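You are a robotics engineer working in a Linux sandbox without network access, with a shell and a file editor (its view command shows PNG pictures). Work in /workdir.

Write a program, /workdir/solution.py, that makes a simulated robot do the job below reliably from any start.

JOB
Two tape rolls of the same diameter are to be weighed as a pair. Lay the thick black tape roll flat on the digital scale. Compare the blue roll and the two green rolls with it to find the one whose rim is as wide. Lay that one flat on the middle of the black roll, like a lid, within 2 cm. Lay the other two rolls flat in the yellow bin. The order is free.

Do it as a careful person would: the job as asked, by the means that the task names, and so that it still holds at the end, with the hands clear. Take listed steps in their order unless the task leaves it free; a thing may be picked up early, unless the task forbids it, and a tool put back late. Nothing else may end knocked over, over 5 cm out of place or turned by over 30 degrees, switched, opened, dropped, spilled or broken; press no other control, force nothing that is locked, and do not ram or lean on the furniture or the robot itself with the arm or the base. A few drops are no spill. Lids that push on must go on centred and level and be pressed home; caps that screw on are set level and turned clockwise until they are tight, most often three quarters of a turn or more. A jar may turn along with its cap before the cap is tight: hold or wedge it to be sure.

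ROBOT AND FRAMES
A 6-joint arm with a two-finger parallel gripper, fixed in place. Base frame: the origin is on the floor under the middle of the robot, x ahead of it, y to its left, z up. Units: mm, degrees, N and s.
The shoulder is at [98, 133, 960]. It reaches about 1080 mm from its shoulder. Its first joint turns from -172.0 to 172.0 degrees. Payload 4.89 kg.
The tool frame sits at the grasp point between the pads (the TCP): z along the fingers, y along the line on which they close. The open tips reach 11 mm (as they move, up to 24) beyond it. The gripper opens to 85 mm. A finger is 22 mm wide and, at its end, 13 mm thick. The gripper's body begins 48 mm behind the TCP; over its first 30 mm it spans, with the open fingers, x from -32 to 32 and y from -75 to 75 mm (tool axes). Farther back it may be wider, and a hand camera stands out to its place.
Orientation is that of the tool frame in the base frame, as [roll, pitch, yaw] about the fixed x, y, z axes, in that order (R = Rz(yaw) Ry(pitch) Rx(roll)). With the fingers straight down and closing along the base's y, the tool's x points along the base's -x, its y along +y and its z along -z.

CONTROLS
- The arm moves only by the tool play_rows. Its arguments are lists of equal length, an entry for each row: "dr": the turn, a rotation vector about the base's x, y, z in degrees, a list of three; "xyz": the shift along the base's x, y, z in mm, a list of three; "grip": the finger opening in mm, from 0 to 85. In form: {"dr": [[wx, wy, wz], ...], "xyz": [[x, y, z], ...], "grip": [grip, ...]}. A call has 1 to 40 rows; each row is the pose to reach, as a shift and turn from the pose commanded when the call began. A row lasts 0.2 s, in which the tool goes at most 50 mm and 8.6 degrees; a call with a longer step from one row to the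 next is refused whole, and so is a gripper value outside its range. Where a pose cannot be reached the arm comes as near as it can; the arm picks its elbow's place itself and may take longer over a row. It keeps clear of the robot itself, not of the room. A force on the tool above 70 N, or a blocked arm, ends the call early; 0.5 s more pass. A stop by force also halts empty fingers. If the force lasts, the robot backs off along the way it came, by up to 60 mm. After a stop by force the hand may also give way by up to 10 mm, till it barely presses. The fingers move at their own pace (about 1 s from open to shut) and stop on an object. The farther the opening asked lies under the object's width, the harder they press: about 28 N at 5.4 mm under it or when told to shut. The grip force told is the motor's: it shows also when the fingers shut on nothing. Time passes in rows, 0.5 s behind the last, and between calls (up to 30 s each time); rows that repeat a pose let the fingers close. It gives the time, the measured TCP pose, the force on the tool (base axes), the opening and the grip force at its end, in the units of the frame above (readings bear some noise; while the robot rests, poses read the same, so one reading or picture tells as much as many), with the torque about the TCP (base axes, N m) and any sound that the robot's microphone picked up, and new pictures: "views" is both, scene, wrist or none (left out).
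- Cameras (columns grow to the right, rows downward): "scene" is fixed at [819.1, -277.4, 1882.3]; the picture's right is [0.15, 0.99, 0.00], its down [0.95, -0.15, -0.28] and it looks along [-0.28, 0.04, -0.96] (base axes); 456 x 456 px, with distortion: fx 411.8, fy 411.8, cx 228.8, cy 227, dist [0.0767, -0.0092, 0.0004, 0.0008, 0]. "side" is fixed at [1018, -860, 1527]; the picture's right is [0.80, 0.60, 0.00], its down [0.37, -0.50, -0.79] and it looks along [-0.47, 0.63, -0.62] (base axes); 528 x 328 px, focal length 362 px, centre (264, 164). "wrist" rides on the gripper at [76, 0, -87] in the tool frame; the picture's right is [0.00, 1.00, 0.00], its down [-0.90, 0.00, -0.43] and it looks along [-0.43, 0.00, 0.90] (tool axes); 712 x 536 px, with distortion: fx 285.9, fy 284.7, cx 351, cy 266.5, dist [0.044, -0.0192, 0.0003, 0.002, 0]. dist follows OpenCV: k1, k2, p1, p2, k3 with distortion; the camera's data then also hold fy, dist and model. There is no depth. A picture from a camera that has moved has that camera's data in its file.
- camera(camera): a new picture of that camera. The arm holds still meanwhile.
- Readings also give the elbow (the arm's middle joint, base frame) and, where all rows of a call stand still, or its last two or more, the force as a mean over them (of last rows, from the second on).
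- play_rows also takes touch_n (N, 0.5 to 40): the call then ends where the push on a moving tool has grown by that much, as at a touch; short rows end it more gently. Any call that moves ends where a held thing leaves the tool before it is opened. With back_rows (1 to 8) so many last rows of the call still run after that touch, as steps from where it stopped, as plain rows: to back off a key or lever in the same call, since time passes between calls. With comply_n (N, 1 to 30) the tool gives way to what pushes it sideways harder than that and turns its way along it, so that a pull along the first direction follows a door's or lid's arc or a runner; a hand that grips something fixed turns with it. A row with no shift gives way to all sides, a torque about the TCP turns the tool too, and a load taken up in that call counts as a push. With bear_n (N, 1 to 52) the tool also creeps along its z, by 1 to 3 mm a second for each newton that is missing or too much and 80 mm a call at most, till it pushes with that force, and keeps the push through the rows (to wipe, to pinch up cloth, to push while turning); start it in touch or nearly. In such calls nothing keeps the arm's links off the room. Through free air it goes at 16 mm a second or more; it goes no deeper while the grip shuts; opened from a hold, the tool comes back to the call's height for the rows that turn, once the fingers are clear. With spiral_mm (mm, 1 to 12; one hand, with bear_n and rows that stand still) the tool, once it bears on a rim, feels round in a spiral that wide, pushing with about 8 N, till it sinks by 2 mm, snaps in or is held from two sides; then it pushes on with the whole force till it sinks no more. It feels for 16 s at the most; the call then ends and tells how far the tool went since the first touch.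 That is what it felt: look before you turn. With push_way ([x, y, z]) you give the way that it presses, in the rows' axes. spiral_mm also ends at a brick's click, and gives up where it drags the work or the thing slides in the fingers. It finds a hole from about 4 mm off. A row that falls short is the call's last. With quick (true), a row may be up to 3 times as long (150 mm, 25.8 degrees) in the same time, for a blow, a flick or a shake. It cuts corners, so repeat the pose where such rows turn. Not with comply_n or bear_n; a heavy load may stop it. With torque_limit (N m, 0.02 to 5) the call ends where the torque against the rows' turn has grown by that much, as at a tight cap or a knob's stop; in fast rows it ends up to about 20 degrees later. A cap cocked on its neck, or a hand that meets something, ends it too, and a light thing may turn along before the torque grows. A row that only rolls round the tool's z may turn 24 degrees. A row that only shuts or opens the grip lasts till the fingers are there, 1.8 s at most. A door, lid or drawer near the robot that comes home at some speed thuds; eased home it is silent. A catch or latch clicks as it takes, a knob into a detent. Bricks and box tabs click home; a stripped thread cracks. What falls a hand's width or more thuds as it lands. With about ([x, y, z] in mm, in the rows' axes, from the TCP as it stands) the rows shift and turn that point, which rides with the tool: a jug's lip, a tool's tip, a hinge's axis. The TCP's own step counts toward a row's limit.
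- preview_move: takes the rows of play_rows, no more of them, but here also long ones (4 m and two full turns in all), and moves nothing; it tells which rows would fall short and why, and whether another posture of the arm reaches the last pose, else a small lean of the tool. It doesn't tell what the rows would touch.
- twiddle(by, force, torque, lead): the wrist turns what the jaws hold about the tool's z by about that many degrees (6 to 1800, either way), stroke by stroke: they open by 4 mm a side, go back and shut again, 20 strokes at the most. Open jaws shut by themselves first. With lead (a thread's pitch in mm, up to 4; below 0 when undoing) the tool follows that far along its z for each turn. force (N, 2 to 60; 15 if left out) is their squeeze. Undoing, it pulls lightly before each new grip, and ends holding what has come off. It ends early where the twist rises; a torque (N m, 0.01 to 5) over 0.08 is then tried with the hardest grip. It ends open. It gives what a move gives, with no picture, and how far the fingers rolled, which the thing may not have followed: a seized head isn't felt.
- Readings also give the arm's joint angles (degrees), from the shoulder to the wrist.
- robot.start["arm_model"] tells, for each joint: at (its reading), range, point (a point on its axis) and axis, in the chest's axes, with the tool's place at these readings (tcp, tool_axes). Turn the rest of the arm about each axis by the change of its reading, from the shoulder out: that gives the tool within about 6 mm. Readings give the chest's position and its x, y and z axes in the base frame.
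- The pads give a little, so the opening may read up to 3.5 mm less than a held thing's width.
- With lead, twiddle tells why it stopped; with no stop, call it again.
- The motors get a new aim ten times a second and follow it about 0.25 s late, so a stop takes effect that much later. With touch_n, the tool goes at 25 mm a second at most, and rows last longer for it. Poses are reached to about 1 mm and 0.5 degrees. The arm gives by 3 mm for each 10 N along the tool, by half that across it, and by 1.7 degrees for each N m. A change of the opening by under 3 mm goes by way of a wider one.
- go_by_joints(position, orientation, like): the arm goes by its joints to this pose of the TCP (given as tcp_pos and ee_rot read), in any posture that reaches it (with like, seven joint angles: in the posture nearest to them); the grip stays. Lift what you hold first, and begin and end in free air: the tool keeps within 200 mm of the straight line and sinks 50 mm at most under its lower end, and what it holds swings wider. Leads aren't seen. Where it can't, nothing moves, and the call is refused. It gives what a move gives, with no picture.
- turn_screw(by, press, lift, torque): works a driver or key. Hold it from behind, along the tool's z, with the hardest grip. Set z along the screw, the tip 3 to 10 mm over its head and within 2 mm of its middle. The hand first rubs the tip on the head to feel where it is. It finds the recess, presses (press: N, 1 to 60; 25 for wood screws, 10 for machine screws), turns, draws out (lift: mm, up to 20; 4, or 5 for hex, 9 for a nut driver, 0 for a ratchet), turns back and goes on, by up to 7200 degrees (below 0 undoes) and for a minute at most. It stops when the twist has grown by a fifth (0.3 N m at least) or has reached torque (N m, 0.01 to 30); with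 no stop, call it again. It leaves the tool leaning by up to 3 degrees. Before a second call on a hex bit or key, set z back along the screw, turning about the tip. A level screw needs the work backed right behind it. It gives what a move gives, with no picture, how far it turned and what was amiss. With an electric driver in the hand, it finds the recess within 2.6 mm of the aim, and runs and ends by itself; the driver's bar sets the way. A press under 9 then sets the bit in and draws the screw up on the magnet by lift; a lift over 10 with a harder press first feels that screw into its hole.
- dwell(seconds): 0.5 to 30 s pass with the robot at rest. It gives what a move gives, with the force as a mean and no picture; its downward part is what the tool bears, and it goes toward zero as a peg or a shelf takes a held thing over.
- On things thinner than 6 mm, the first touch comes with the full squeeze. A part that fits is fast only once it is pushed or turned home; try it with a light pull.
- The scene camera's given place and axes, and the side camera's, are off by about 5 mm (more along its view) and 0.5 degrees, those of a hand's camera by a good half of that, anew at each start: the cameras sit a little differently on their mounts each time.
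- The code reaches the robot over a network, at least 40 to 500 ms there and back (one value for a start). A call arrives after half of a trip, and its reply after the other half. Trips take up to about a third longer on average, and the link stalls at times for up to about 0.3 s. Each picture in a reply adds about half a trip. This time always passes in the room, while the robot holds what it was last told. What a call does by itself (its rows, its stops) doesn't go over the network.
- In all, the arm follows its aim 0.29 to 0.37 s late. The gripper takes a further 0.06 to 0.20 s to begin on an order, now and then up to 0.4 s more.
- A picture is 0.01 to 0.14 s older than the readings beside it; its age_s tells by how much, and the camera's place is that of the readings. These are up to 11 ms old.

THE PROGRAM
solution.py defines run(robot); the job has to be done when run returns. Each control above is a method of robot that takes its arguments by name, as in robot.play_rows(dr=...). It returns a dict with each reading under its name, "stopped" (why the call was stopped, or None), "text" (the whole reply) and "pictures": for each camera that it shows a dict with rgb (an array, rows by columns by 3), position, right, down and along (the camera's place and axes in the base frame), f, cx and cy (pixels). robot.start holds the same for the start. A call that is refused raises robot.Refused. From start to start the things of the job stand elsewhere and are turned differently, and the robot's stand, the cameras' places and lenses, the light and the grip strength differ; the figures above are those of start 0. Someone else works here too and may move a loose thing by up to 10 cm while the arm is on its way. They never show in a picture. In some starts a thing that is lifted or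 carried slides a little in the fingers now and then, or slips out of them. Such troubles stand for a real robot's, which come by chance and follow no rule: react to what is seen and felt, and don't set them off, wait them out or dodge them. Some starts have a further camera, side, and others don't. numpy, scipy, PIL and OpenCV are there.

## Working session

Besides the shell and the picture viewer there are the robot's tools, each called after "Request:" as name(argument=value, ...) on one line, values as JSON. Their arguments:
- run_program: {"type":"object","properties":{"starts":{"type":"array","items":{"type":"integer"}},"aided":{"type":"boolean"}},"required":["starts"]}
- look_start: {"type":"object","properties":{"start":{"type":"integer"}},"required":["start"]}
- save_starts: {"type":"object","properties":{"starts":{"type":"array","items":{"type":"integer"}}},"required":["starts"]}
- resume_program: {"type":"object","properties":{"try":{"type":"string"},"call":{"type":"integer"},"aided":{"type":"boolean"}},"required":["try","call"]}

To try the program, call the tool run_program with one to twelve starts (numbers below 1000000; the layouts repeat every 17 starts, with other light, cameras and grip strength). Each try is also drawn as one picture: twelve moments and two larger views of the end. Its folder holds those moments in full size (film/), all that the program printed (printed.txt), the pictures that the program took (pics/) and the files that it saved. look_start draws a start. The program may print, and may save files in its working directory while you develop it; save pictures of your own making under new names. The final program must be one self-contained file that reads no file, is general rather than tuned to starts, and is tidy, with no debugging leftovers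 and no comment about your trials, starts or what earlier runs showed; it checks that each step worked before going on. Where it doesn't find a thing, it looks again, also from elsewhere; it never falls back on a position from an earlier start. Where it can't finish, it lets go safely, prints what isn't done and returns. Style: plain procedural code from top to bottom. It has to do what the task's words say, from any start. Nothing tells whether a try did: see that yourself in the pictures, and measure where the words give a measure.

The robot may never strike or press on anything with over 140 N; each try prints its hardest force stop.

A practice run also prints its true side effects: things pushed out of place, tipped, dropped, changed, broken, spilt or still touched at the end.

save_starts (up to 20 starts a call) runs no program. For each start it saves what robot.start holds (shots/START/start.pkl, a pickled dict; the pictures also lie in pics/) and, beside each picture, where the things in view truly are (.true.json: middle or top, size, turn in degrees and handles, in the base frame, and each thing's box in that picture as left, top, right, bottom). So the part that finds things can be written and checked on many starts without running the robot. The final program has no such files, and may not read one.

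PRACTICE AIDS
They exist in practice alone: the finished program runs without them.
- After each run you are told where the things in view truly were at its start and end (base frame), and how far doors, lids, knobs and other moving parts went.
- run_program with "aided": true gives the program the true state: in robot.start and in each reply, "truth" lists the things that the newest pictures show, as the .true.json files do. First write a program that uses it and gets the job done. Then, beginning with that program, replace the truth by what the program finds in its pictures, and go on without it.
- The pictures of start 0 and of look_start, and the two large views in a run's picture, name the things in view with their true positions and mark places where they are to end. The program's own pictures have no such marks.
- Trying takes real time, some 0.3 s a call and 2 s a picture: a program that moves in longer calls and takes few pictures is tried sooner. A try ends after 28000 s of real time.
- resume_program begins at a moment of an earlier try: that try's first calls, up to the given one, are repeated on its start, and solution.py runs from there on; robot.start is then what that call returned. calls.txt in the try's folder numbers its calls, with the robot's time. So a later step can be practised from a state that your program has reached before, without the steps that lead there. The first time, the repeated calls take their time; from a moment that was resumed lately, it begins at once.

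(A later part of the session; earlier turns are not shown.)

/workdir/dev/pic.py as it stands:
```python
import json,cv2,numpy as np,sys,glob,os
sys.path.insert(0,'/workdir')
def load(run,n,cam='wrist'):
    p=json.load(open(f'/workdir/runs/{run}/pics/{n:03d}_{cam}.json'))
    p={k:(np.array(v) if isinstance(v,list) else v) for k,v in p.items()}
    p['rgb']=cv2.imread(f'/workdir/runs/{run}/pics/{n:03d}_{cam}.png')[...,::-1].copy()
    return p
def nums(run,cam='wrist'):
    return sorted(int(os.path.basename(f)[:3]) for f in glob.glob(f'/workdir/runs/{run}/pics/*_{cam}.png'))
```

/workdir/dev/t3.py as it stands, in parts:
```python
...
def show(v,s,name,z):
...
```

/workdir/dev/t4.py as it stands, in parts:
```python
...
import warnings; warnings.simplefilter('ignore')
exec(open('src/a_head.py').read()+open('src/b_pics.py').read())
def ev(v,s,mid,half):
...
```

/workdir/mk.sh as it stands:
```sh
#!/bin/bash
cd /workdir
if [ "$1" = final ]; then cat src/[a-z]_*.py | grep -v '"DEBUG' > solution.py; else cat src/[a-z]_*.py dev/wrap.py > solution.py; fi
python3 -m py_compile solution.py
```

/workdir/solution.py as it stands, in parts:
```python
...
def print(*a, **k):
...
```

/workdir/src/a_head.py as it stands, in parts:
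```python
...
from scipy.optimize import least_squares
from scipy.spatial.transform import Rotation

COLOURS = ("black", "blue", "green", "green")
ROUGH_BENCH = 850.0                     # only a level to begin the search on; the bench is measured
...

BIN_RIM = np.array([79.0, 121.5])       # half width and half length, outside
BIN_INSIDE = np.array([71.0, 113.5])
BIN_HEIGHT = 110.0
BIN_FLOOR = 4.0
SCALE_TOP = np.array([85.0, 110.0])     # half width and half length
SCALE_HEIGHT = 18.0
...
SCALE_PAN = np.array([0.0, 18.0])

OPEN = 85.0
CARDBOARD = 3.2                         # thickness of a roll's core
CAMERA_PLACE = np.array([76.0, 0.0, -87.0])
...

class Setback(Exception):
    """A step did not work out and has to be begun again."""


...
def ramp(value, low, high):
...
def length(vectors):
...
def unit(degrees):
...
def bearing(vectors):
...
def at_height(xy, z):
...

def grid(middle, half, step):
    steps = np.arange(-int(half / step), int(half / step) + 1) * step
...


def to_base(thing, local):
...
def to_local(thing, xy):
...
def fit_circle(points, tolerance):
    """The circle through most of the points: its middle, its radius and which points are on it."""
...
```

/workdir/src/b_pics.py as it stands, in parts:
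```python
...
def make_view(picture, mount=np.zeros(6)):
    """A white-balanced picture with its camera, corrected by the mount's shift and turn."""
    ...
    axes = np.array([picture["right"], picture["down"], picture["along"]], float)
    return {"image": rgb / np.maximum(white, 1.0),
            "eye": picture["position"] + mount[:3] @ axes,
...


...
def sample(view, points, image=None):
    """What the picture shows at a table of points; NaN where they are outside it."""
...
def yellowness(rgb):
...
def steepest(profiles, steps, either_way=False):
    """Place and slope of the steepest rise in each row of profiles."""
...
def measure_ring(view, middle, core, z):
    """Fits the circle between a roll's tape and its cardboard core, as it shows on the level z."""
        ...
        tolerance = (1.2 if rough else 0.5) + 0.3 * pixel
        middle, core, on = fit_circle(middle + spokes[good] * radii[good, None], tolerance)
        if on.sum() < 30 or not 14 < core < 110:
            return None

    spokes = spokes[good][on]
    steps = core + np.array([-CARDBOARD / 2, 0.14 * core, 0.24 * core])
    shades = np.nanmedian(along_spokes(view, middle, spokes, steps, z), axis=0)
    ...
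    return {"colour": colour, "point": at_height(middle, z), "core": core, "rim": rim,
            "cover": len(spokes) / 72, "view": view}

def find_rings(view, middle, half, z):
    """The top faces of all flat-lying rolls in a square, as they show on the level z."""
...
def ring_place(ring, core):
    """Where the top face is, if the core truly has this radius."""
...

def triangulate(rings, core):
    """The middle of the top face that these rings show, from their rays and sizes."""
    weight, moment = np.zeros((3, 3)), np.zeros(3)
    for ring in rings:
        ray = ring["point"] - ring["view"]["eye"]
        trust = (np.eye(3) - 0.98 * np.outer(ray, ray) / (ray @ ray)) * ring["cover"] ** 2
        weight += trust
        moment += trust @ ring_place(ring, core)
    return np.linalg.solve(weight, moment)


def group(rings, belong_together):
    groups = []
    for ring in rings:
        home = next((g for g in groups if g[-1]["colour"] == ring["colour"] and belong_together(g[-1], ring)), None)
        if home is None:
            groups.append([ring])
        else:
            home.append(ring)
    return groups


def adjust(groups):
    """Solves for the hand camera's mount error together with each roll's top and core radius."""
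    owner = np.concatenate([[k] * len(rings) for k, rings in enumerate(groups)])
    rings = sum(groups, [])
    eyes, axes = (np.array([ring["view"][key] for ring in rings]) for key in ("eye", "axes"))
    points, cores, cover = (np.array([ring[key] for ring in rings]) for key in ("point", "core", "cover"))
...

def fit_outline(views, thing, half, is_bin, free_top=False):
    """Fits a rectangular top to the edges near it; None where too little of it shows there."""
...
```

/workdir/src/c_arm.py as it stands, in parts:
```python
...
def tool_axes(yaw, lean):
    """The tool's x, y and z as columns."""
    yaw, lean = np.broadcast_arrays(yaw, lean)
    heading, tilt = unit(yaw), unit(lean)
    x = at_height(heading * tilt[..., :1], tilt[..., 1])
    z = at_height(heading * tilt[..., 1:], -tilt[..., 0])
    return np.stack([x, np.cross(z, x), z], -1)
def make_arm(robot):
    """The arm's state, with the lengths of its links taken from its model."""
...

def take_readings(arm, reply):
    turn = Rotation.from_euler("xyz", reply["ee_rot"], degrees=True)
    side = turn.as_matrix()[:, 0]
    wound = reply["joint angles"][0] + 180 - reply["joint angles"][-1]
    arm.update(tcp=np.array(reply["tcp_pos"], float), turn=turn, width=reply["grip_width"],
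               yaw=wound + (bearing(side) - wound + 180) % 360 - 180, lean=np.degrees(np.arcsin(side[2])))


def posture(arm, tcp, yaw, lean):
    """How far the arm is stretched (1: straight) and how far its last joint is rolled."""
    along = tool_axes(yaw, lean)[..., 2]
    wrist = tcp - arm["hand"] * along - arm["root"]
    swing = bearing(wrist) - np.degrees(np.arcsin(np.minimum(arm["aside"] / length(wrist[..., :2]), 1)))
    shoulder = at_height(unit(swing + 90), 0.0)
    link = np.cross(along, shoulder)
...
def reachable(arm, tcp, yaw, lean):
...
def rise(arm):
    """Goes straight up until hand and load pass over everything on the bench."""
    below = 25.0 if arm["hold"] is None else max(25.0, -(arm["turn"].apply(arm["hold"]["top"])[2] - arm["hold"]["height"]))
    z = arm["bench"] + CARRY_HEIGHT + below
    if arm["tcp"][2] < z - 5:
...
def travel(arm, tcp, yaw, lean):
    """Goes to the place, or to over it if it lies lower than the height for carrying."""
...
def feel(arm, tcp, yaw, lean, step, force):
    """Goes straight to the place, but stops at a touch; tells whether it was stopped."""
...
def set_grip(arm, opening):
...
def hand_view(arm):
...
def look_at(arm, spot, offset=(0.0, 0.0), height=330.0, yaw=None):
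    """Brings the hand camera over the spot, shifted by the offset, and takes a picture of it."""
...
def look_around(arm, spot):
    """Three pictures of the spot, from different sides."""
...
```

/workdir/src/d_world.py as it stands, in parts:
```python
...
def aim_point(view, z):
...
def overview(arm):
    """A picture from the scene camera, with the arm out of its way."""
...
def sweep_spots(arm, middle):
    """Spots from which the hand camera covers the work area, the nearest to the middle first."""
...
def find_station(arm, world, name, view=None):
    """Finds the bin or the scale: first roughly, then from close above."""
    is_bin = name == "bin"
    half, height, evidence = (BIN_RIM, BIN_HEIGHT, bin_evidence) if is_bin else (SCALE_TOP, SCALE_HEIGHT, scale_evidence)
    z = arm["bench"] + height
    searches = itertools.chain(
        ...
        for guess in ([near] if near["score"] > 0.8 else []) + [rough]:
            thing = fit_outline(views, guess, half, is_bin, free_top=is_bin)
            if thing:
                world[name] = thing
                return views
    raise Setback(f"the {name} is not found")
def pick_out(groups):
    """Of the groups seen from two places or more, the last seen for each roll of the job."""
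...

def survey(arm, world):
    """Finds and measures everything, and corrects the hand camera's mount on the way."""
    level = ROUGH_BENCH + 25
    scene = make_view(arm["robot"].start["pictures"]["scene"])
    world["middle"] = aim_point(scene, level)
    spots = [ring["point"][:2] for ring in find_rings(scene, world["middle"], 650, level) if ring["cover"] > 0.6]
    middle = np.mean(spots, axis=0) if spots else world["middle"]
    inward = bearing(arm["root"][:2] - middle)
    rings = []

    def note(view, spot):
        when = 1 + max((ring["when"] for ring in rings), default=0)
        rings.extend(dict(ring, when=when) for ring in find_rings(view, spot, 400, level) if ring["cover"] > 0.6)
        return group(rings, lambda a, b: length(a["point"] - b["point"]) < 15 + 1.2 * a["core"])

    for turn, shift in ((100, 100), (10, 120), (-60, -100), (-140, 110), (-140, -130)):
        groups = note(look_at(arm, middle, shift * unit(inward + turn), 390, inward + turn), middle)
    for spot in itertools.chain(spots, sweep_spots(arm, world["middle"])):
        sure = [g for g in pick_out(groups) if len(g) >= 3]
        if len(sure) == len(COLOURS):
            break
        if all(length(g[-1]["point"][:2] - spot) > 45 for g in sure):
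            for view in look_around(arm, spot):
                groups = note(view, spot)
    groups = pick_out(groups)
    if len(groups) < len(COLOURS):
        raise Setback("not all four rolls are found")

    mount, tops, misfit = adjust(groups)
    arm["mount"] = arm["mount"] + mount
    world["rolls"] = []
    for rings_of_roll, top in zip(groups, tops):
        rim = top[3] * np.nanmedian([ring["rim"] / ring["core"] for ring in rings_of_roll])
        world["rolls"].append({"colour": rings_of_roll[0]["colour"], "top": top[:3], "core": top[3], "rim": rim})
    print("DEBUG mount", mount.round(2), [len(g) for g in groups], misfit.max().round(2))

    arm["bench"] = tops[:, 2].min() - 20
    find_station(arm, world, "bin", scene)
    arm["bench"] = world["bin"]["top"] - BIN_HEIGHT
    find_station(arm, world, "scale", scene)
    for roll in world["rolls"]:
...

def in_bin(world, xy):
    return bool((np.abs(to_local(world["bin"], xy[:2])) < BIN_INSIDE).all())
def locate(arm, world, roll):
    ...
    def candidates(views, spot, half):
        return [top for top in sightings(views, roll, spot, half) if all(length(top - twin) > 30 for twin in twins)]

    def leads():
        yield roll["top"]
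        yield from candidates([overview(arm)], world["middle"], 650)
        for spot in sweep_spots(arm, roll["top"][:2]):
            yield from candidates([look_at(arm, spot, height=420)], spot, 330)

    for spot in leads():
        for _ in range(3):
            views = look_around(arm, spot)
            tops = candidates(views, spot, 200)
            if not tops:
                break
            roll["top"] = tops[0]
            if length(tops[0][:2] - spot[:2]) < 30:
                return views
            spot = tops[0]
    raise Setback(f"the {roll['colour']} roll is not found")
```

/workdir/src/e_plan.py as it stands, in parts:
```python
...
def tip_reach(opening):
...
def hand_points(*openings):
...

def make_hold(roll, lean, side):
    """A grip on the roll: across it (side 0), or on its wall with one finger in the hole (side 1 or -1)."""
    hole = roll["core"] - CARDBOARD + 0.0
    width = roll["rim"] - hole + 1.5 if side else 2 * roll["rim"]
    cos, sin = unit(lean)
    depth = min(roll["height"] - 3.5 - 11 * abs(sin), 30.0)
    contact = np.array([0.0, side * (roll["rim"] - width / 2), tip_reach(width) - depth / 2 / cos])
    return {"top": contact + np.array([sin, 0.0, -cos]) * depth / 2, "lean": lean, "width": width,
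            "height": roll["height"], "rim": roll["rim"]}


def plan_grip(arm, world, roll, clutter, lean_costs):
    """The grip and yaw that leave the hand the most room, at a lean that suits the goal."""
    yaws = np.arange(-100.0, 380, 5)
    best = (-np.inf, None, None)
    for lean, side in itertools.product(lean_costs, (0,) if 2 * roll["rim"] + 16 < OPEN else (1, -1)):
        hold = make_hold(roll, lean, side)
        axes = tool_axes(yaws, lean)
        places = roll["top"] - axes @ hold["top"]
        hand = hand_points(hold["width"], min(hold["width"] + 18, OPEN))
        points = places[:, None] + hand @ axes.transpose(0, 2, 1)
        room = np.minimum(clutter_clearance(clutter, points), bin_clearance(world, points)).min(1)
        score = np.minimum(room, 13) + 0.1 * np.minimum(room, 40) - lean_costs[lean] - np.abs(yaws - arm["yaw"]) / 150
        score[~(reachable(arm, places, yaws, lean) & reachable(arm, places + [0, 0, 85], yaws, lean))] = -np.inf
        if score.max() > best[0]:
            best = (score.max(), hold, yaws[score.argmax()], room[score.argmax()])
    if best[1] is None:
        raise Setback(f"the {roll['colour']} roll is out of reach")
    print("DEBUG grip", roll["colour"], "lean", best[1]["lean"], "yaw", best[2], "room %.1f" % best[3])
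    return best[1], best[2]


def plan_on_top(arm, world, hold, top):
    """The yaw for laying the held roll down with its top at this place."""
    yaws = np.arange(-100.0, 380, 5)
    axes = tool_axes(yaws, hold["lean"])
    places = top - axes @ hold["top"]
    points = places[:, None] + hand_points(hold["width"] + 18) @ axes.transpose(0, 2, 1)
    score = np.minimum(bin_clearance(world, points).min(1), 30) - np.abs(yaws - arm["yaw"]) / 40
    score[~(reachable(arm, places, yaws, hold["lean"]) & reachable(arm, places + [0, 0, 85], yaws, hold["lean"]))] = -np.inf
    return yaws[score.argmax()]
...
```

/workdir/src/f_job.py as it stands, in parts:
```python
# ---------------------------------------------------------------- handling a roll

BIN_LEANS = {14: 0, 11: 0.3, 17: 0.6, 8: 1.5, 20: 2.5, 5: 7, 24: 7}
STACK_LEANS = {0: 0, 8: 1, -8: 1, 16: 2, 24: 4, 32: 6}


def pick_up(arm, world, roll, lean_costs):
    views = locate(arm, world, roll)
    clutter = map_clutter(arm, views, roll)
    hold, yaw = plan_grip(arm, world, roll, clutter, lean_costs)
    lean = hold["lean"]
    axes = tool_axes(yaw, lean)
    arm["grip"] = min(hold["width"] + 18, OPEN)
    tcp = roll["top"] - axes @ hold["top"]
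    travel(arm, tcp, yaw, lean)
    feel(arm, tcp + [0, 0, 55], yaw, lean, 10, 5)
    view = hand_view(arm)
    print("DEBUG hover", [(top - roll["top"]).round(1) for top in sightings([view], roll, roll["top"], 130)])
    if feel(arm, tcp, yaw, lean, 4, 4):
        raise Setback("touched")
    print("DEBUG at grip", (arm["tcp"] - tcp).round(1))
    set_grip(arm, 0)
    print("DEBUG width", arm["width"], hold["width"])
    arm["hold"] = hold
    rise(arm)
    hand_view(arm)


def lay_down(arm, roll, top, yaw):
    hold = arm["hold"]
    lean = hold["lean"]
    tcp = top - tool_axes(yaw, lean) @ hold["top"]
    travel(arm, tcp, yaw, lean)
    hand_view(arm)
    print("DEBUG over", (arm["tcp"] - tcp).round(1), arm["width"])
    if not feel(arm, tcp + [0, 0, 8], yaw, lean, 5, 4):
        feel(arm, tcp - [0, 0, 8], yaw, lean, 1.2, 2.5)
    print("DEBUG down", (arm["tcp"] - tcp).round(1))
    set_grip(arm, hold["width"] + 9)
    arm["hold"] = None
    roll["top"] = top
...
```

```bash
cd /workdir && python3 - <<'E'
import re
def sub(path, old, new, count=1):
    s=open(path).read()
    assert s.count(old)>=1, (path, old)
    open(path,'w').write(s.replace(old,new,count))

# ---- pictures
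p='src/b_pics.py'
sub(p,'''    spokes = spokes[good][on]
    steps = core + np.array([-CARDBOARD / 2''','''    spokes = spokes[good][on]
    steps = core + np.array([-CARDBOARD / 2''')
sub(p,'''        middle, core, on = fit_circle(middle + spokes[good] * radii[good, None], tolerance)
''','''        edge = middle + spokes[good] * radii[good, None]
        middle, core, on = fit_circle(edge, tolerance)
''')
sub(p,'''"cover": len(spokes) / 72, "view": view}''','''"edge": at_height(edge[on], z), "cover": len(spokes) / 72, "view": view}''')
s=open(p).read()
a=s.index('def triangulate'); b=s.index('def group(')
s=s[:a]+'''def triangulate(rings, core):
    """The middle and the upward axis of the top face that these rings show."""
    eyes = np.concatenate([np.broadcast_to(ring["view"]["eye"], ring["edge"].shape) for ring in rings])
    rays = np.concatenate([ring["edge"] for ring in rings]) - eyes

    def misfit(x):
        axis = np.r_[x[3:], 1.0]
        hits = eyes + rays * ((x[:3] - eyes) @ axis / (rays @ axis))[:, None]
        return np.r_[length(hits - x[:3]) - core, 2 * x[3:]]

    x = least_squares(misfit, np.r_[ring_place(rings[0], core), 0, 0], loss="soft_l1", f_scale=0.4).x
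    return {"top": x[:3], "axis": np.r_[x[3:], 1.0] / length(np.r_[x[3:], 1.0])}


def foot_level(view, roll):
    """The level at which the roll's side ends on the bench, where the view shows that side."""
    toward = view["eye"][:2] - roll["top"][:2]
    if length(toward) < roll["rim"] + 100:
        return np.nan
    depths = np.linspace(8, 70, 63)
    side = at_height(roll["top"][:2] + roll["rim"] * unit(bearing(toward) + np.linspace(-30, 30, 13)), roll["top"][2])
    rgb = sample(view, side[:, None] - depths[:, None] * UP)
    depth, slope = steepest(np.minimum(rgb[..., 0], 0.8), depths)
    return roll["top"][2] - np.median(depth[slope > 0.02]) if (slope > 0.02).sum() > 6 else np.nan


'''+s[b:]
a=s.index('def fit_outline')
s=s[:a]+'''def fit_outline(views, thing, name):
    """Fits the bin's mouth or the scale's top to the edges near it; None where too little shows."""
    half = BIN_INSIDE if name == "bin" else SCALE_TOP
    normals = np.repeat([[-1.0, 0.0], [1.0, 0.0], [0.0, -1.0], [0.0, 1.0]], 20, axis=0)
    along = np.abs(normals[:, ::-1]) * (half - 22) * np.tile(np.linspace(-1, 1, 20), 4)[:, None]
    places = normals * half + along
    for reach in (16.0, 8.0, 5.0):
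        steps = np.linspace(-reach, reach, 33)
        lines = at_height(to_base(thing, places[:, None] + normals[:, None] * steps[:, None]), thing["top"])
        points, index = [], []
        for view in views:
            rgb = sample(view, lines)
            good = np.nan_to_num(rgb.max(-1))[:, [0, -1]].min(1) > 0.22
            if name == "bin":
                off, slope = steepest(rgb[..., 1] * ramp(yellowness(rgb), 0.1, 0.3), steps)
                good &= (slope > 0.015) & (yellowness(rgb[:, 0]) > 0.2)
            else:
                off, slope = steepest(np.log(rgb.mean(-1) + 0.1), steps, either_way=True)
                good &= slope > 0.008
            points.extend(to_base(thing, places + normals * off[:, None])[good])
            index.extend(np.flatnonzero(good))
        if len(index) < 16:
            return None
        start = np.r_[thing["xy"], thing["yaw"]]

        def misfit(x):
            local = to_local({"xy": x[:2], "yaw": x[2]}, np.array(points))
            return np.r_[((local - places[index]) * normals[index]).sum(1), 0.03 * (x - start)]

        x = least_squares(misfit, start, loss="cauchy", f_scale=reach / 5).x
        thing = {"xy": x[:2], "yaw": x[2], "top": thing["top"]}
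    on = np.abs(misfit(x)[:-3]) < (1.8 if name == "bin" else 2.5)
    counts = np.bincount(np.array(index)[on] // 20, minlength=4)
    if on.mean() < 0.55 or min(counts[:2].sum(), counts[2:].sum()) < 6:
        return None
    return thing


'''
open(p,'w').write(s)

p='src/a_head.py'
sub(p,'OPEN = 85.0\n','UP = np.array([0.0, 0.0, 1.0])\nOPEN = 85.0\n')
sub(p,'''def grid(middle''','''def tilt(axis):
    return np.degrees(np.arctan2(length(axis[:2]), axis[2]))


def grid(middle''')

p='src/c_arm.py'
sub(p,'''    heading, tilt = unit(yaw), unit(lean)
    x = at_height(heading * tilt[..., :1], tilt[..., 1])
    z = at_height(heading * tilt[..., 1:], -tilt[..., 0])''','''    heading, slant = unit(yaw), unit(lean)
    x = at_height(heading * slant[..., :1], slant[..., 1])
    z = at_height(heading * slant[..., 1:], -slant[..., 0])''')
sub(p,'''    take_readings(arm, reply)
    return reply


def move''','''    take_readings(arm, reply)
    if arm["hold"] and (arm["width"] < arm["hold"]["width"] - 7 or "left the tool" in (reply["stopped"] or "")):
        roll = arm["hold"]["roll"]
        roll["top"] = at_height(held_top(arm)[:2], arm["bench"] + roll["height"])
        arm["grip"], arm["hold"] = arm["hold"]["release"], None
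        raise Setback(f"the {roll['colour']} roll slipped out of the fingers")
    return reply


def held_top(arm):
    return arm["tcp"] + arm["turn"].apply(arm["hold"]["top"])


def move''')
sub(p,'''    below = 25.0 if arm["hold"] is None else max(25.0, -(arm["turn"].apply(arm["hold"]["top"])[2] - arm["hold"]["height"]))
''','''    below = max(25.0, arm["tcp"][2] - held_top(arm)[2] + arm["hold"]["roll"]["height"]) if arm["hold"] else 25.0
''')

p='src/d_world.py'
sub(p,'''    is_bin = name == "bin"
    half, height, evidence = (BIN_RIM, BIN_HEIGHT, bin_evidence) if is_bin else (SCALE_TOP, SCALE_HEIGHT, scale_evidence)
''','''    height, evidence = (BIN_HEIGHT, bin_evidence) if name == "bin" else (SCALE_HEIGHT, scale_evidence)
''')
sub(p,'fit_outline(views, guess, half, is_bin, free_top=is_bin)','fit_outline(views, guess, name)')
sub(p,'''                world[name] = thing
                return views''','''                world[name] = thing
                return''')
s=open(p).read()
a=s.index('def survey'); b=s.index('def in_bin')
s=s[:a]+'''def survey(arm, world):
    """Finds and measures the rolls and the bench, and corrects the hand camera's mount on the way."""
    level = ROUGH_BENCH + 25
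    scene = overview(arm)
    world["middle"] = aim_point(scene, level)
    spots = [ring["point"][:2] for ring in find_rings(scene, world["middle"], 650, level) if ring["cover"] > 0.6]
    middle = np.mean(spots, axis=0) if spots else world["middle"]
    inward = bearing(arm["root"][:2] - middle)
    views, rings = [], []

    def note(view, spot):
        views.append(view)
        rings.extend(dict(ring, when=len(views)) for ring in find_rings(view, spot, 400, level) if ring["cover"] > 0.6)
        return group(rings, lambda a, b: length(a["point"] - b["point"]) < 15 + 1.2 * a["core"])

    for turn, shift in ((100, 100), (10, 120), (-60, -100), (-140, 110), (-140, -130)):
        groups = note(look_at(arm, middle, shift * unit(inward + turn), 390, inward + turn), middle)
    for spot in itertools.chain(spots, sweep_spots(arm, world["middle"])):
        sure = [g for g in pick_out(groups) if len(g) >= 3]
        if len(sure) == len(COLOURS):
            break
        if all(length(g[-1]["point"][:2] - spot) > 45 for g in sure):
            for view in look_around(arm, spot):
                groups = note(view, spot)
    groups = pick_out(groups)
    if len(groups) < len(COLOURS):
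        raise Setback("not all four rolls are found")

    mount, tops, misfit = adjust(groups)
    print("DEBUG mount", mount.round(2), [len(g) for g in groups], misfit.max().round(2))
    rolls = [{"colour": g[0]["colour"], "top": top[:3], "rest": top[:3], "axis": UP, "core": top[3], "done": False,
              "rim": top[3] * np.nanmedian([ring["rim"] / ring["core"] for ring in g])} for g, top in zip(groups, tops)]
    bench = np.nanmedian([foot_level(make_view(view["picture"], mount), roll) for view in views for roll in rolls])
    if not np.isfinite(bench + sum(roll["rim"] for roll in rolls)):
        raise Setback("the rolls could not be measured")
    for roll in rolls:
        roll["height"] = roll["top"][2] - bench
    arm.update(mount=mount, bench=bench)
    world.update(rolls=rolls, scene=scene)


def sightings(views, roll, spot, half):
    """Top and axis of all rolls like this one that the views show near the spot, the nearest first."""
    rings = [ring for view in views for ring in find_rings(view, spot, half, roll["top"][2])
             if ring["colour"] == roll["colour"] and abs(ring_place(ring, roll["core"])[2] - roll["top"][2]) < 100]
    groups = group(rings, lambda a, b: length(ring_place(a, roll["core"]) - ring_place(b, roll["core"])) < 16)
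    return sorted((triangulate(g, roll["core"]) for g in groups), key=lambda seen: length(seen["top"][:2] - spot[:2]))


'''+s[b:]
open(p,'w').write(s)
sub(p,'''        return [top for top in sightings(views, roll, spot, half) if all(length(top - twin) > 30 for twin in twins)]

    def leads():
        yield roll["top"]
        yield from candidates([overview(arm)], world["middle"], 650)
        for spot in sweep_spots(arm, roll["top"][:2]):
            yield from candidates([look_at(arm, spot, height=420)], spot, 330)

    for spot in leads():
        for _ in range(3):
            views = look_around(arm, spot)
            tops = candidates(views, spot, 200)
            if not tops:
                break
            roll["top"] = tops[0]
            if length(tops[0][:2] - spot[:2]) < 30:
                return views
            spot = tops[0]
''','''        return [seen for seen in sightings(views, roll, spot, half)
                if all(length(seen["top"] - twin) > 30 for twin in twins)]

    def leads():
        yield roll
        yield from candidates([overview(arm)], world["middle"], 650)
        for spot in sweep_spots(arm, roll["top"][:2]):
            yield from candidates([look_at(arm, spot, height=420)], spot, 330)

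    for lead in leads():
        for _ in range(3):
            spot = lead["top"][:2]
            views = look_around(arm, spot)
            found = candidates(views, spot, 200)
            if not found:
                break
            lead = found[0]
            roll.update(lead)
            print("DEBUG located", roll["colour"], roll["top"].round(1), "tilt %.1f" % tilt(roll["axis"]))
            if length(roll["top"][:2] - spot) < 30:
                return views
''')
sub('src/b_pics.py','''    return {"image": rgb / np.maximum(white, 1.0),''','''    return {"picture": picture,
            "image": rgb / np.maximum(white, 1.0),''')

p='src/e_plan.py'
s=open(p).read()
a=s.index('def make_hold')
s=s[:a]+'''def make_hold(roll, lean, side):
    """A grip on the roll: across it (side 0), or on its wall with one finger in the hole (side 1 or -1)."""
    width = roll["rim"] - roll["core"] + CARDBOARD + 1.5 if side else 2 * roll["rim"]
    cos, sin = unit(lean)
    depth = min(roll["height"] - 3.5 - 11 * abs(sin), 30.0)
    axis = np.array([sin, 0.0, -cos])
    contact = np.array([0.0, side * (roll["rim"] - width / 2), tip_reach(width) - depth / 2 / cos])
    return {"roll": roll, "top": contact + axis * depth / 2, "axis": axis, "lean": lean, "width": width,
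            "approach": min(width + 18, OPEN), "release": width + (18 if side else 9)}


def workable(arm, places, yaws, lean):
    """Whether the hand can come straight down to each place."""
    return reachable(arm, places, yaws, lean) & reachable(arm, places + 100 * UP, yaws, lean)


def plan_grip(arm, world, roll, clutter):
    """The grip and yaw that leave the hand the most room, at a lean that suits the roll's goal."""
    best = (-np.inf, None, None)
    lean_costs = BIN_LEANS if roll["goal"] == "bin" else STACK_LEANS
    for lean, side in itertools.product(lean_costs, (0,) if 2 * roll["rim"] + 16 < OPEN else (1, -1)):
        hold = make_hold(roll, lean, side)
        axes = tool_axes(YAWS, lean)
        places = roll["top"] - axes @ hold["top"]
        points = places[:, None] + hand_points(hold["width"], hold["approach"]) @ axes.transpose(0, 2, 1)
        room = np.minimum(clutter_clearance(clutter, points), bin_clearance(world, points)).min(1)
        score = np.minimum(room, 13) + 0.1 * np.minimum(room, 40) - lean_costs[lean] - np.abs(YAWS - arm["yaw"]) / 150
        score[~workable(arm, places, YAWS, lean)] = -np.inf
        if score.max() > best[0]:
            best = (score.max(), hold, YAWS[score.argmax()], room[score.argmax()])
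    if best[1] is None:
        raise Setback(f"the {roll['colour']} roll is out of reach")
    print("DEBUG grip", roll["colour"], "lean", best[1]["lean"], "yaw", best[2], "room %.1f" % best[3])
    return best[1], best[2]


def plan_on_top(arm, world, top):
    """The yaw for laying the held roll down with its top at this place."""
    hold = arm["hold"]
    axes = tool_axes(YAWS, hold["lean"])
    places = top - axes @ hold["top"]
    points = places[:, None] + hand_points(hold["release"]) @ axes.transpose(0, 2, 1)
    score = np.minimum(bin_clearance(world, points).min(1), 30) - np.abs(YAWS - arm["yaw"]) / 40
    score[~workable(arm, places, YAWS, hold["lean"])] = -np.inf
    if score.max() < 0:
        raise Setback("there is no room to lay the roll down")
    return YAWS[score.argmax()]


def plan_in_bin(arm, world):
    """The place and yaw in the bin with the most room, sparing some for the other roll."""
    box, hold = world["bin"], arm["hold"]
    roll = hold["roll"]
    inside = [other for other in world["rolls"] if other is not roll and in_bin(world, other["top"])]
    local = grid((0, 0), BIN_INSIDE[1], 3.0).reshape(-1, 2)
    local = local[(np.abs(local) < BIN_INSIDE - roll["rim"]).all(1)]
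    tops = at_height(to_base(box, local), arm["bench"] + BIN_FLOOR + roll["height"])
    free = (BIN_INSIDE - np.abs(local)).min(1) - roll["rim"]
    for other in inside:
        free = np.minimum(free, length(tops[:, :2] - other["top"][:2]) - other["rim"] - roll["rim"])

    hand = hand_points(hold["width"], hold["release"]) - hold["top"]
    levels = tops[0, 2] + hand @ tool_axes(0.0, hold["lean"])[2]
    sunk = hand[levels <= box["top"]]
    outline = cv2.convexHull(np.float32(sunk @ tool_axes(0.0, hold["lean"])[:2].T), returnPoints=False).ravel()
    widest = np.r_[sunk[outline], hand[(levels > box["top"]) & (levels < box["top"] + 15)]]
    tips = hand[np.argsort(levels)[:24]]
    yaws = box["yaw"] % 180 + np.add.outer([-180, 0, 180, 360], np.arange(-40, 41, 10)).ravel()
    rooms = np.full((len(yaws), len(tops)), -np.inf)
    for yaw, room in zip(yaws, rooms):
        axes = tool_axes(yaw, hold["lean"])
        fits = (free > 1) & workable(arm, tops - axes @ hold["top"], yaw, hold["lean"])
        room[fits] = np.min([free[fits], bin_clearance(world, tops[fits, None] + widest @ axes.T).min(1)]
                            + [roll_clearance(other, tops[fits, None] + tips @ axes.T).min(1) for other in inside], axis=0)
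    rooms -= np.abs(yaws - arm["yaw"])[:, None] / 200
    good = rooms.max(0) > 1
    if not good.any():
        raise Setback("there is no room for the hand in the bin")
    tops, room, yaws = tops[good], rooms.max(0)[good], yaws[rooms.argmax(0)][good]

    score = room.copy()
    if not inside:
        fingers = tops[:, None] + tips @ tool_axes(yaws, hold["lean"]).transpose(0, 2, 1)
        for k, top in enumerate(tops):
            gap = roll_clearance({"top": top, "rim": roll["rim"]}, fingers).min(1)
            score[k] = min(room[k], np.min([room, gap, length(tops - top) - 2 * roll["rim"]], axis=0).max() - 1)
    best = np.argmax(score + 0.1 * room)
    print("DEBUG bin", to_local(box, tops[best, :2]).round(), "yaw %.0f room %.1f pair %.1f" % (yaws[best], room[best], score[best]))
    return tops[best], yaws[best]


'''
open(p,'w').write(s)
sub('src/a_head.py','''

class Setback''','''YAWS = np.arange(-100.0, 380, 5)
BIN_LEANS = {14: 0, 11: 0.3, 17: 0.6, 8: 1.5, 20: 2.5, 5: 7, 24: 7}     # leans to grip at, and their costs
STACK_LEANS = {0: 0, 8: 1, -8: 1, 16: 2, 24: 4, 32: 6}


class Setback''')

open('src/f_job.py','w').write('''# ---------------------------------------------------------------- handling a roll

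def goal_top(arm, world, roll):
    """Where the roll's top is to end; in the bin, only its level counts."""
    if roll["goal"] == "scale":
        return at_height(to_base(world["scale"], SCALE_PAN), world["scale"]["top"] + roll["height"])
    if roll["goal"] == "black roll":
        return world["rolls"][0]["top"] + roll["height"] * UP
    return at_height(world["bin"]["xy"], arm["bench"] + BIN_FLOOR + roll["height"])


def lies_right(arm, world, roll):
    off = roll["top"] - goal_top(arm, world, roll)
    placed = in_bin(world, roll["top"]) if roll["goal"] == "bin" else length(off[:2]) < TOLERANCE[roll["goal"]]
    return placed and abs(off[2]) < 4 and tilt(roll["axis"]) < 8


def pick_up(arm, world, roll, views):
    """Grips the roll, after a last look from just above it, and lifts it."""
    hold, yaw = plan_grip(arm, world, roll, map_clutter(arm, views, roll))
    lean = hold["lean"]
    offset = tool_axes(yaw, lean) @ hold["top"]
    arm["grip"] = hold["approach"]
    travel(arm, roll["top"] - offset, yaw, lean)
    if feel(arm, roll["top"] - offset + 55 * UP, yaw, lean, 10, 4):
        raise Setback(f"something is in the way over the {roll['colour']} roll")
    seen = sightings([hand_view(arm)], roll, roll["top"], 170)
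    print("DEBUG hover", [(s["top"] - roll["top"]).round(1) for s in seen])
    if not seen or length(seen[0]["top"][:2] - roll["top"][:2]) > 5:
        raise Setback(f"the {roll['colour']} roll is no longer where it was")
    tcp = at_height(seen[0]["top"][:2], roll["top"][2]) - offset
    if feel(arm, tcp, yaw, lean, 4, 4) and arm["tcp"][2] > tcp[2] + 4:
        raise Setback(f"the fingers met something at the {roll['colour']} roll")
    print("DEBUG at grip", (arm["tcp"] - tcp).round(1))
    set_grip(arm, 0)
    print("DEBUG width", arm["width"], round(hold["width"], 1))
    if abs(arm["width"] - hold["width"]) > 5:
        arm["grip"] = hold["approach"]
        raise Setback(f"the fingers did not get the {roll['colour']} roll")
    if abs(roll["top"][2] - roll["height"] - arm["bench"]) < 3:
        roll["rest"] = roll["top"]
    arm["hold"] = hold
    rise(arm)


def check_hold(arm, view):
    """Measures how the roll sits in the fingers, where it may have slid."""
    hold, top = arm["hold"], held_top(arm)
    core = hold["roll"]["core"]
    ring = measure_ring(view, top[:2], core, top[2])
    if ring:
        seen = triangulate([ring], core)
        print("DEBUG in hand", (seen["top"] - top).round(1), "tilt %.1f cover %.2f" % (tilt(seen["axis"]), ring["cover"]))
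        if length(seen["top"] - top) < 25:
            hold["top"] = arm["turn"].inv().apply(seen["top"] - arm["tcp"])
            hold["axis"] = arm["turn"].inv().apply(seen["axis"])
    print("DEBUG ring", bool(ring))


def check_goal(arm, world, roll, view):
    """Makes sure of where the roll's goal is, and looks for it anew if the view doesn't show it there."""
    if roll["goal"] == "black roll":
        black = world["rolls"][0]
        seen = sightings([view], black, black["top"], 130)
        print("DEBUG goal", [(s["top"] - black["top"]).round(1) for s in seen])
        if not seen or length(seen[0]["top"] - black["top"]) > 5:
            locate(arm, world, black)
            black["done"] = lies_right(arm, world, black)
            if not black["done"]:
                raise Setback("the black roll no longer lies on the middle of the scale")
        return
    known = world[roll["goal"]]
    seen = fit_outline([view], known, roll["goal"])
    print("DEBUG goal", seen and ((seen["xy"] - known["xy"]).round(1), round(seen["yaw"] - known["yaw"], 1)))
    if not seen or length(seen["xy"] - known["xy"]) > 6 or abs(seen["yaw"] - known["yaw"]) > 3:
        find_station(arm, world, roll["goal"])
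        for other in world["rolls"]:
            if other["done"] and other["goal"] == roll["goal"]:
                locate(arm, world, other)


def plan_laying(arm, world, roll):
    if roll["goal"] == "bin":
        return plan_in_bin(arm, world)
    top = goal_top(arm, world, roll)
    return top, plan_on_top(arm, world, top)


def lower(arm, top, yaw):
    """Lowers the held roll until it touches; tells whether that was at the level meant."""
    hold = arm["hold"]
    axes = tool_axes(yaw, hold["lean"])
    sag = hold["roll"]["rim"] * length((axes @ hold["axis"])[:2])
    tcp = top - axes @ hold["top"] + sag * UP
    travel(arm, tcp, yaw, hold["lean"])
    if not feel(arm, tcp + 8 * UP, yaw, hold["lean"], 5, 4):
        feel(arm, tcp - (sag + 6) * UP, yaw, hold["lean"], 1.2, 2.5)
    print("DEBUG down", (arm["tcp"] - tcp).round(1), "sag %.1f" % sag)
    return arm["tcp"][2] < tcp[2] + 11


def release(arm):
    hold = arm["hold"]
    hold["roll"]["top"] = held_top(arm)
    arm["hold"] = None
    set_grip(arm, hold["release"])
    if feel(arm, arm["tcp"] + 40 * UP, arm["yaw"], arm["lean"], 5, 8):
        print("DEBUG caught")
    rise(arm)
    arm["grip"] = OPEN


def lay_down(arm, world, roll):
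    """Carries the held roll to its goal, checks both from above, and lays it there."""
    hold = arm["hold"]
    for _ in range(3):
        top, yaw = plan_laying(arm, world, roll)
        in_line = CAMERA_PLACE if roll["goal"] == "black roll" else hold["top"]
        travel(arm, top - tool_axes(yaw, hold["lean"]) @ in_line * [1, 1, 0], yaw, hold["lean"])
        view = hand_view(arm)
        check_hold(arm, view)
        check_goal(arm, world, roll, view)
        if lower(arm, *plan_laying(arm, world, roll)):
            release(arm)
            return
    raise Setback(f"something is in the way of the {roll['colour']} roll")


def let_go(arm, world):
    """Frees the hand: a roll still held goes back to where it last lay on the bench."""
    if arm["hold"]:
        top = arm["hold"]["roll"]["rest"]
        lower(arm, top, plan_on_top(arm, world, top))
        release(arm)
    else:
        set_grip(arm, arm["grip"])
        rise(arm)
        arm["grip"] = OPEN


# ---------------------------------------------------------------- the job

def assign_goals(world):
    """The roll whose rim is most like the black one's is its lid; the others go to the bin."""
    black, *others = world["rolls"]
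    others.sort(key=lambda roll: abs(roll["rim"] - black["rim"]))
    world["rolls"] = [black, *others]
    for roll, goal in zip(world["rolls"], ("scale", "black roll", "bin", "bin")):
        roll["goal"] = goal
    print("Rims:", ", ".join(f"{roll['colour']} {2 * roll['rim']:.0f} mm" for roll in world["rolls"]))


def next_step(arm, world):
    """Does the next thing that is open; tells whether the job is finished."""
    if "rolls" not in world:
        survey(arm, world)
        assign_goals(world)
    for name in ("bin", "scale"):
        if name not in world:
            find_station(arm, world, name, world["scene"])
            print("DEBUG", name, world[name], arm["bench"])
    for roll in world["rolls"]:
        if not roll["done"]:
            views = locate(arm, world, roll)
            roll["done"] = lies_right(arm, world, roll)
            if not roll["done"]:
                pick_up(arm, world, roll, views)
                lay_down(arm, world, roll)
                return False
    for roll in world["rolls"][1:]:
        locate(arm, world, roll)
        roll["done"] = lies_right(arm, world, roll)
    return all(roll["done"] for roll in world["rolls"])


def run(robot):
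    warnings.simplefilter("ignore", RuntimeWarning)
    arm, world = make_arm(robot), {}
    finished = False
    for _ in range(ATTEMPTS):
        try:
            let_go(arm, world)
            finished = next_step(arm, world)
        except (Setback, robot.Refused) as setback:
            print("Setback:", setback)
        if finished:
            break
    travel(arm, *arm["home"])
    print("Done." if finished else "Not done")
''')
sub('src/a_head.py','''
BIN_RIM =''','''TOLERANCE = {"scale": 20.0, "black roll": 10.0}
ATTEMPTS = 12

BIN_RIM =''')
E
./mk.sh && python3 - <<'E'
import sys;sys.path.insert(0,'/workdir/dev');sys.path.insert(0,'/workdir')
from pic import *
import solution as S,time,pickle
S.print=print
mount=np.array([1.94,-1.24,-0.66,-0.2,0.19,0.02])
vs=[S.make_view(load('004_start0',n),mount) for n in (17,19)]
b=S.fit_outline(vs,{'xy':np.array([598,-520.]),'yaw':48.,'top':960.},'bin');print(b)
class R: start=pickle.load(open('/workdir/shots/0/start.pkl','rb'))
arm=S.make_arm(R)
roll={'rim':30.8,'core':20.6,'height':19,'top':np.array([800,-200,869.])}
arm['hold']=S.make_hold(roll,14,0)
t=time.time();top,yaw=S.plan_in_bin(arm,{'bin':b,'rolls':[roll]});print(time.time()-t)
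t=time.time();S.plan_in_bin(arm,{'bin':b,'rolls':[roll,dict(roll,top=top)]});print(time.time()-t)
E
```

```text
{'xy': array([ 590.93651923, -525.86200407]), 'yaw': np.float64(45.5310266304583), 'top': 960.0}
DEBUG bin [-27.  27.] yaw 226 room 11.3 pair 11.3
7.230957269668579
DEBUG bin [ 27. -24.] yaw 46 room 12.0 pair 12.0
0.637775182723999
```

```bash
cd /workdir && cat > dev/ed.py <<'E'
def sub(path, old, new, count=1):
    path='/workdir/src/'+path
    s=open(path).read()
    assert s.count(old)>=1, (path, old)
    open(path,'w').write(s.replace(old,new,count))
def between(path, a, b, new):
    path='/workdir/src/'+path
    s=open(path).read()
    i=s.index(a); j=s.index(b,i+1) if b else len(s)
    open(path,'w').write(s[:i]+new+s[j:])
E
python3 - <<'E'
import sys;sys.path.insert(0,'/workdir/dev')
from ed import *
between('e_plan.py','    score = room.copy()','    best = np.argmax(score + 0.1 * room)','''    score = room
    if not inside:
        beside = np.minimum(room, cdist(tops, tops) - 2 * roll["rim"])
        for tip in tips:
            places = tops + tool_axes(yaws, hold["lean"]) @ tip
            beside = np.minimum(beside, cdist(tops[:, :2], places[:, :2]) - roll["rim"])
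        score = np.minimum(room, beside.max(1) - 1)
''')
sub('a_head.py','from scipy.spatial.transform','from scipy.spatial.distance import cdist\nfrom scipy.spatial.transform')
E
./mk.sh && python3 - <<'E'
import sys;sys.path.insert(0,'/workdir/dev');sys.path.insert(0,'/workdir')
from pic import *
import solution as S,time,pickle
S.print=print
b={'xy':np.array([591,-526.]),'yaw':45.5,'top':960.}
class R: start=pickle.load(open('/workdir/shots/0/start.pkl','rb'))
arm=S.make_arm(R)
roll={'rim':30.8,'core':20.6,'height':19,'top':np.array([800,-200,869.])}
arm['hold']=S.make_hold(roll,14,0)
t=time.time();top,yaw=S.plan_in_bin(arm,{'bin':b,'rolls':[roll]});print(time.time()-t)
t=time.time();S.plan_in_bin(arm,{'bin':b,'rolls':[roll,dict(roll,top=top)]});print(time.time()-t)
E
```

```text
DEBUG bin [-27.  27.] yaw 226 room 11.3 pair 11.3
1.7248406410217285
DEBUG bin [ 27. -24.] yaw 46 room 12.0 pair 12.0
0.41107726097106934
```

Request:
run_program(starts=[0], aided=true)

```text
start 0: the program ran to its end; ended at 478 s after 199 calls; force stops 0; side effects: none; picture: runs/005_start0/film.png
truly, at the start (base frame, mm): duct tape middle [508.0, -224.0, 874.0], turned 28.0 degrees; digital scale pan top [416.0, -373.0, 868.0], turned -135.0 degrees; masking tape middle [680.0, 24.0, 862.0], turned -33.0 degrees; insulating tape middle [805.0, -208.0, 859.0], turned -162.0 degrees; done bin top [591.0, -527.0, 854.0], turned 45.0 degrees; insulating tape middle [865.0, -427.0, 859.0], turned -127.0 degrees
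truly, at the end (base frame, mm): duct tape middle [398.0, -380.0, 892.0], turned 27.0 degrees; digital scale pan top [416.0, -373.0, 868.0], turned -135.0 degrees; masking tape middle [398.0, -379.0, 928.0], turned -83.0 degrees; insulating tape middle [553.0, -528.0, 863.0], turned -179.0 degrees; done bin top [591.0, -527.0, 854.0], turned 45.0 degrees; insulating tape middle [626.0, -523.0, 863.0], turned -40.0 degrees
truly, parts that move: printer lid turns from 0 (shut) to 88 (open) degrees: -0 at the start, -0 to -0 on the way, -0 at the end; digital scale tare button slides from 0 (shut) to 2 (open) mm: -0 at the start, -0 to -0 on the way, -0 at the end; PRINT key slides from 0 (shut) to 3 (open) mm: -0 at the start, -0 to -0 on the way, -0 at the end; printer's switch turns from 0 (shut) to 90 (open) degrees: 0 at the start, 0 to 0 on the way, 0 at the end
Rims: black 114 mm, blue 111 mm, green 61 mm, green 61 mm
Setback: the blue roll is no longer where it was
Setback: the blue roll is no longer where it was
Setback: the green roll slipped out of the fingers
Setback: the green roll slipped out of the fingers
Done.
```

```bash
cd /workdir && grep -v '^#' runs/005_start0/log.txt | cut -c1-220; grep -n "left the tool" runs/005_start0/log.txt | cut -c1-200
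```

```text
DEBUG mount [ 2.33 -1.21 -0.08 -0.19  0.13  0.15] [5, 4, 5, 4] 0.32
Rims: black 114 mm, blue 111 mm, green 61 mm, green 61 mm
DEBUG bin {'xy': array([ 591.00498184, -526.12619814]), 'yaw': np.float64(45.36479166873061), 'top': np.float64(959.8165986813804)} 849.8165986813804
DEBUG scale {'xy': array([ 401.51024861, -359.86338005]), 'yaw': np.float64(224.91013482094326), 'top': np.float64(867.8165986813804)} 849.8165986813804
DEBUG located black [ 509.  -223.5  897.2] tilt 0.5
DEBUG grip black lean 8 yaw 255.0 room 6.4
DEBUG hover [array([ 0.1,  1. , -0.3])]
DEBUG at grip [-0.6 -0.3 -0.4]
DEBUG width 19.1 20.6
DEBUG in hand [ 15.9   4.7 -16.6] tilt 0.5 cover 0.50
DEBUG ring True
DEBUG goal (array([1.9, 2. ]), np.float64(-0.3))
DEBUG down [ 0.8  0.  -2. ] sag 0.5
DEBUG located black [ 398.  -378.6  915. ] tilt 0.4
DEBUG located blue [679.8  24.6 874.1] tilt 0.7
DEBUG grip blue lean 0 yaw 300.0 room 41.8
DEBUG hover []
Setback: the blue roll is no longer where it was
DEBUG located blue [679.8  24.5 874.1] tilt 0.4
DEBUG grip blue lean 0 yaw 315.0 room 29.0
DEBUG hover []
Setback: the blue roll is no longer where it was
DEBUG located blue [679.8  24.4 874.5] tilt 0.8
DEBUG grip blue lean 0 yaw 330.0 room 34.8
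DEBUG hover [array([-0.9, -0.4, -0.7])]
DEBUG at grip [0.2 0.5 0.4]
DEBUG width 19.1 19.0
DEBUG ring False
DEBUG goal [array([-0.1,  0.3, -0.2])]
DEBUG down [-0.1  0.2  0.9] sag 0.0
DEBUG located blue [ 398.  -377.6  940. ] tilt 0.3
DEBUG located green [ 805.1 -206.7  868.5] tilt 0.9
DEBUG grip green lean 17 yaw 240.0 room 9.6
DEBUG hover [array([ 0.1,  0.3, -0.9])]
DEBUG at grip [-0.   0.3 -0.3]
DEBUG width 61.0 61.4
Setback: the green roll slipped out of the fingers
DEBUG located green [ 820.2 -209.5  868.5] tilt 0.6
DEBUG grip green lean 14 yaw 240.0 room 1.8
DEBUG hover [array([ 0.3,  0.1, -0.8])]
DEBUG at grip [ 0.  -0.1  0.4]
DEBUG width 60.1 61.4
DEBUG bin [-27. -27.] yaw 225 room 11.4 pair 11.4
DEBUG in hand [-0.3  0.2 -1. ] tilt 0.3 cover 1.00
DEBUG ring True
DEBUG goal (array([-0.2,  0. ]), np.float64(-0.3))
DEBUG bin [-27.  27.] yaw 225 room 11.9 pair 11.8
DEBUG down [ 0.5 -0.6 -0.8] sag 0.1
DEBUG located green [ 553.1 -527.2  872.4] tilt 0.7
DEBUG located green [ 865.4 -426.6  867.7] tilt 0.5
DEBUG grip green lean 14 yaw 300.0 room -2.0
DEBUG hover [array([-0.1, -0.2,  0.3])]
DEBUG at grip [ 0.   0.4 -0.2]
DEBUG width 61.4 61.2
Setback: the green roll slipped out of the fingers
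DEBUG located green [ 873.2 -428.5  868.1] tilt 0.5
DEBUG grip green lean 14 yaw 300.0 room -2.0
DEBUG hover [array([-0.2, -0.1,  0.1])]
DEBUG at grip [-0.4  0.2 -0.2]
DEBUG width 60.5 61.2
DEBUG bin [ 27. -24.] yaw 45 room 11.5 pair 11.5
DEBUG in hand [1.4 0.7 0.1] tilt 0.4 cover 1.00
DEBUG ring True
DEBUG goal (array([ 0.7, -0.1]), np.float64(0.2))
DEBUG bin [ 27. -24.] yaw 35 room 12.7 pair 12.7
DEBUG down [-0.5  0.1 -0.3] sag 0.2
DEBUG located green [ 626.4 -522.6  873.2] tilt 0.3
DEBUG located blue [ 398.4 -378.2  940.2] tilt 0.6
DEBUG located green [ 553.  -527.6  872.9] tilt 0.6
DEBUG located green [ 626.5 -522.6  872.9] tilt 0.9
Done.
DEBUG real 677 cpu 48
185:# 111 t266 9 rows g0  [807.2, -203.1, 1008.6] w 0.0 F [-0.4, 0.3, 0.1] M [0.0, -0.01, 0.0] stopped in row 9: the held thing left the tool; the commanded pose is now the measured one ['stopped in r
255:# 151 t364 9 rows g0  [864.4, -424.3, 1009.5] w 0.0 F [-0.7, -0.6, 1.0] M [0.02, -0.02, -0.02] stopped in row 9: the held thing left the tool; the commanded pose is now the measured one ['stopped 
```

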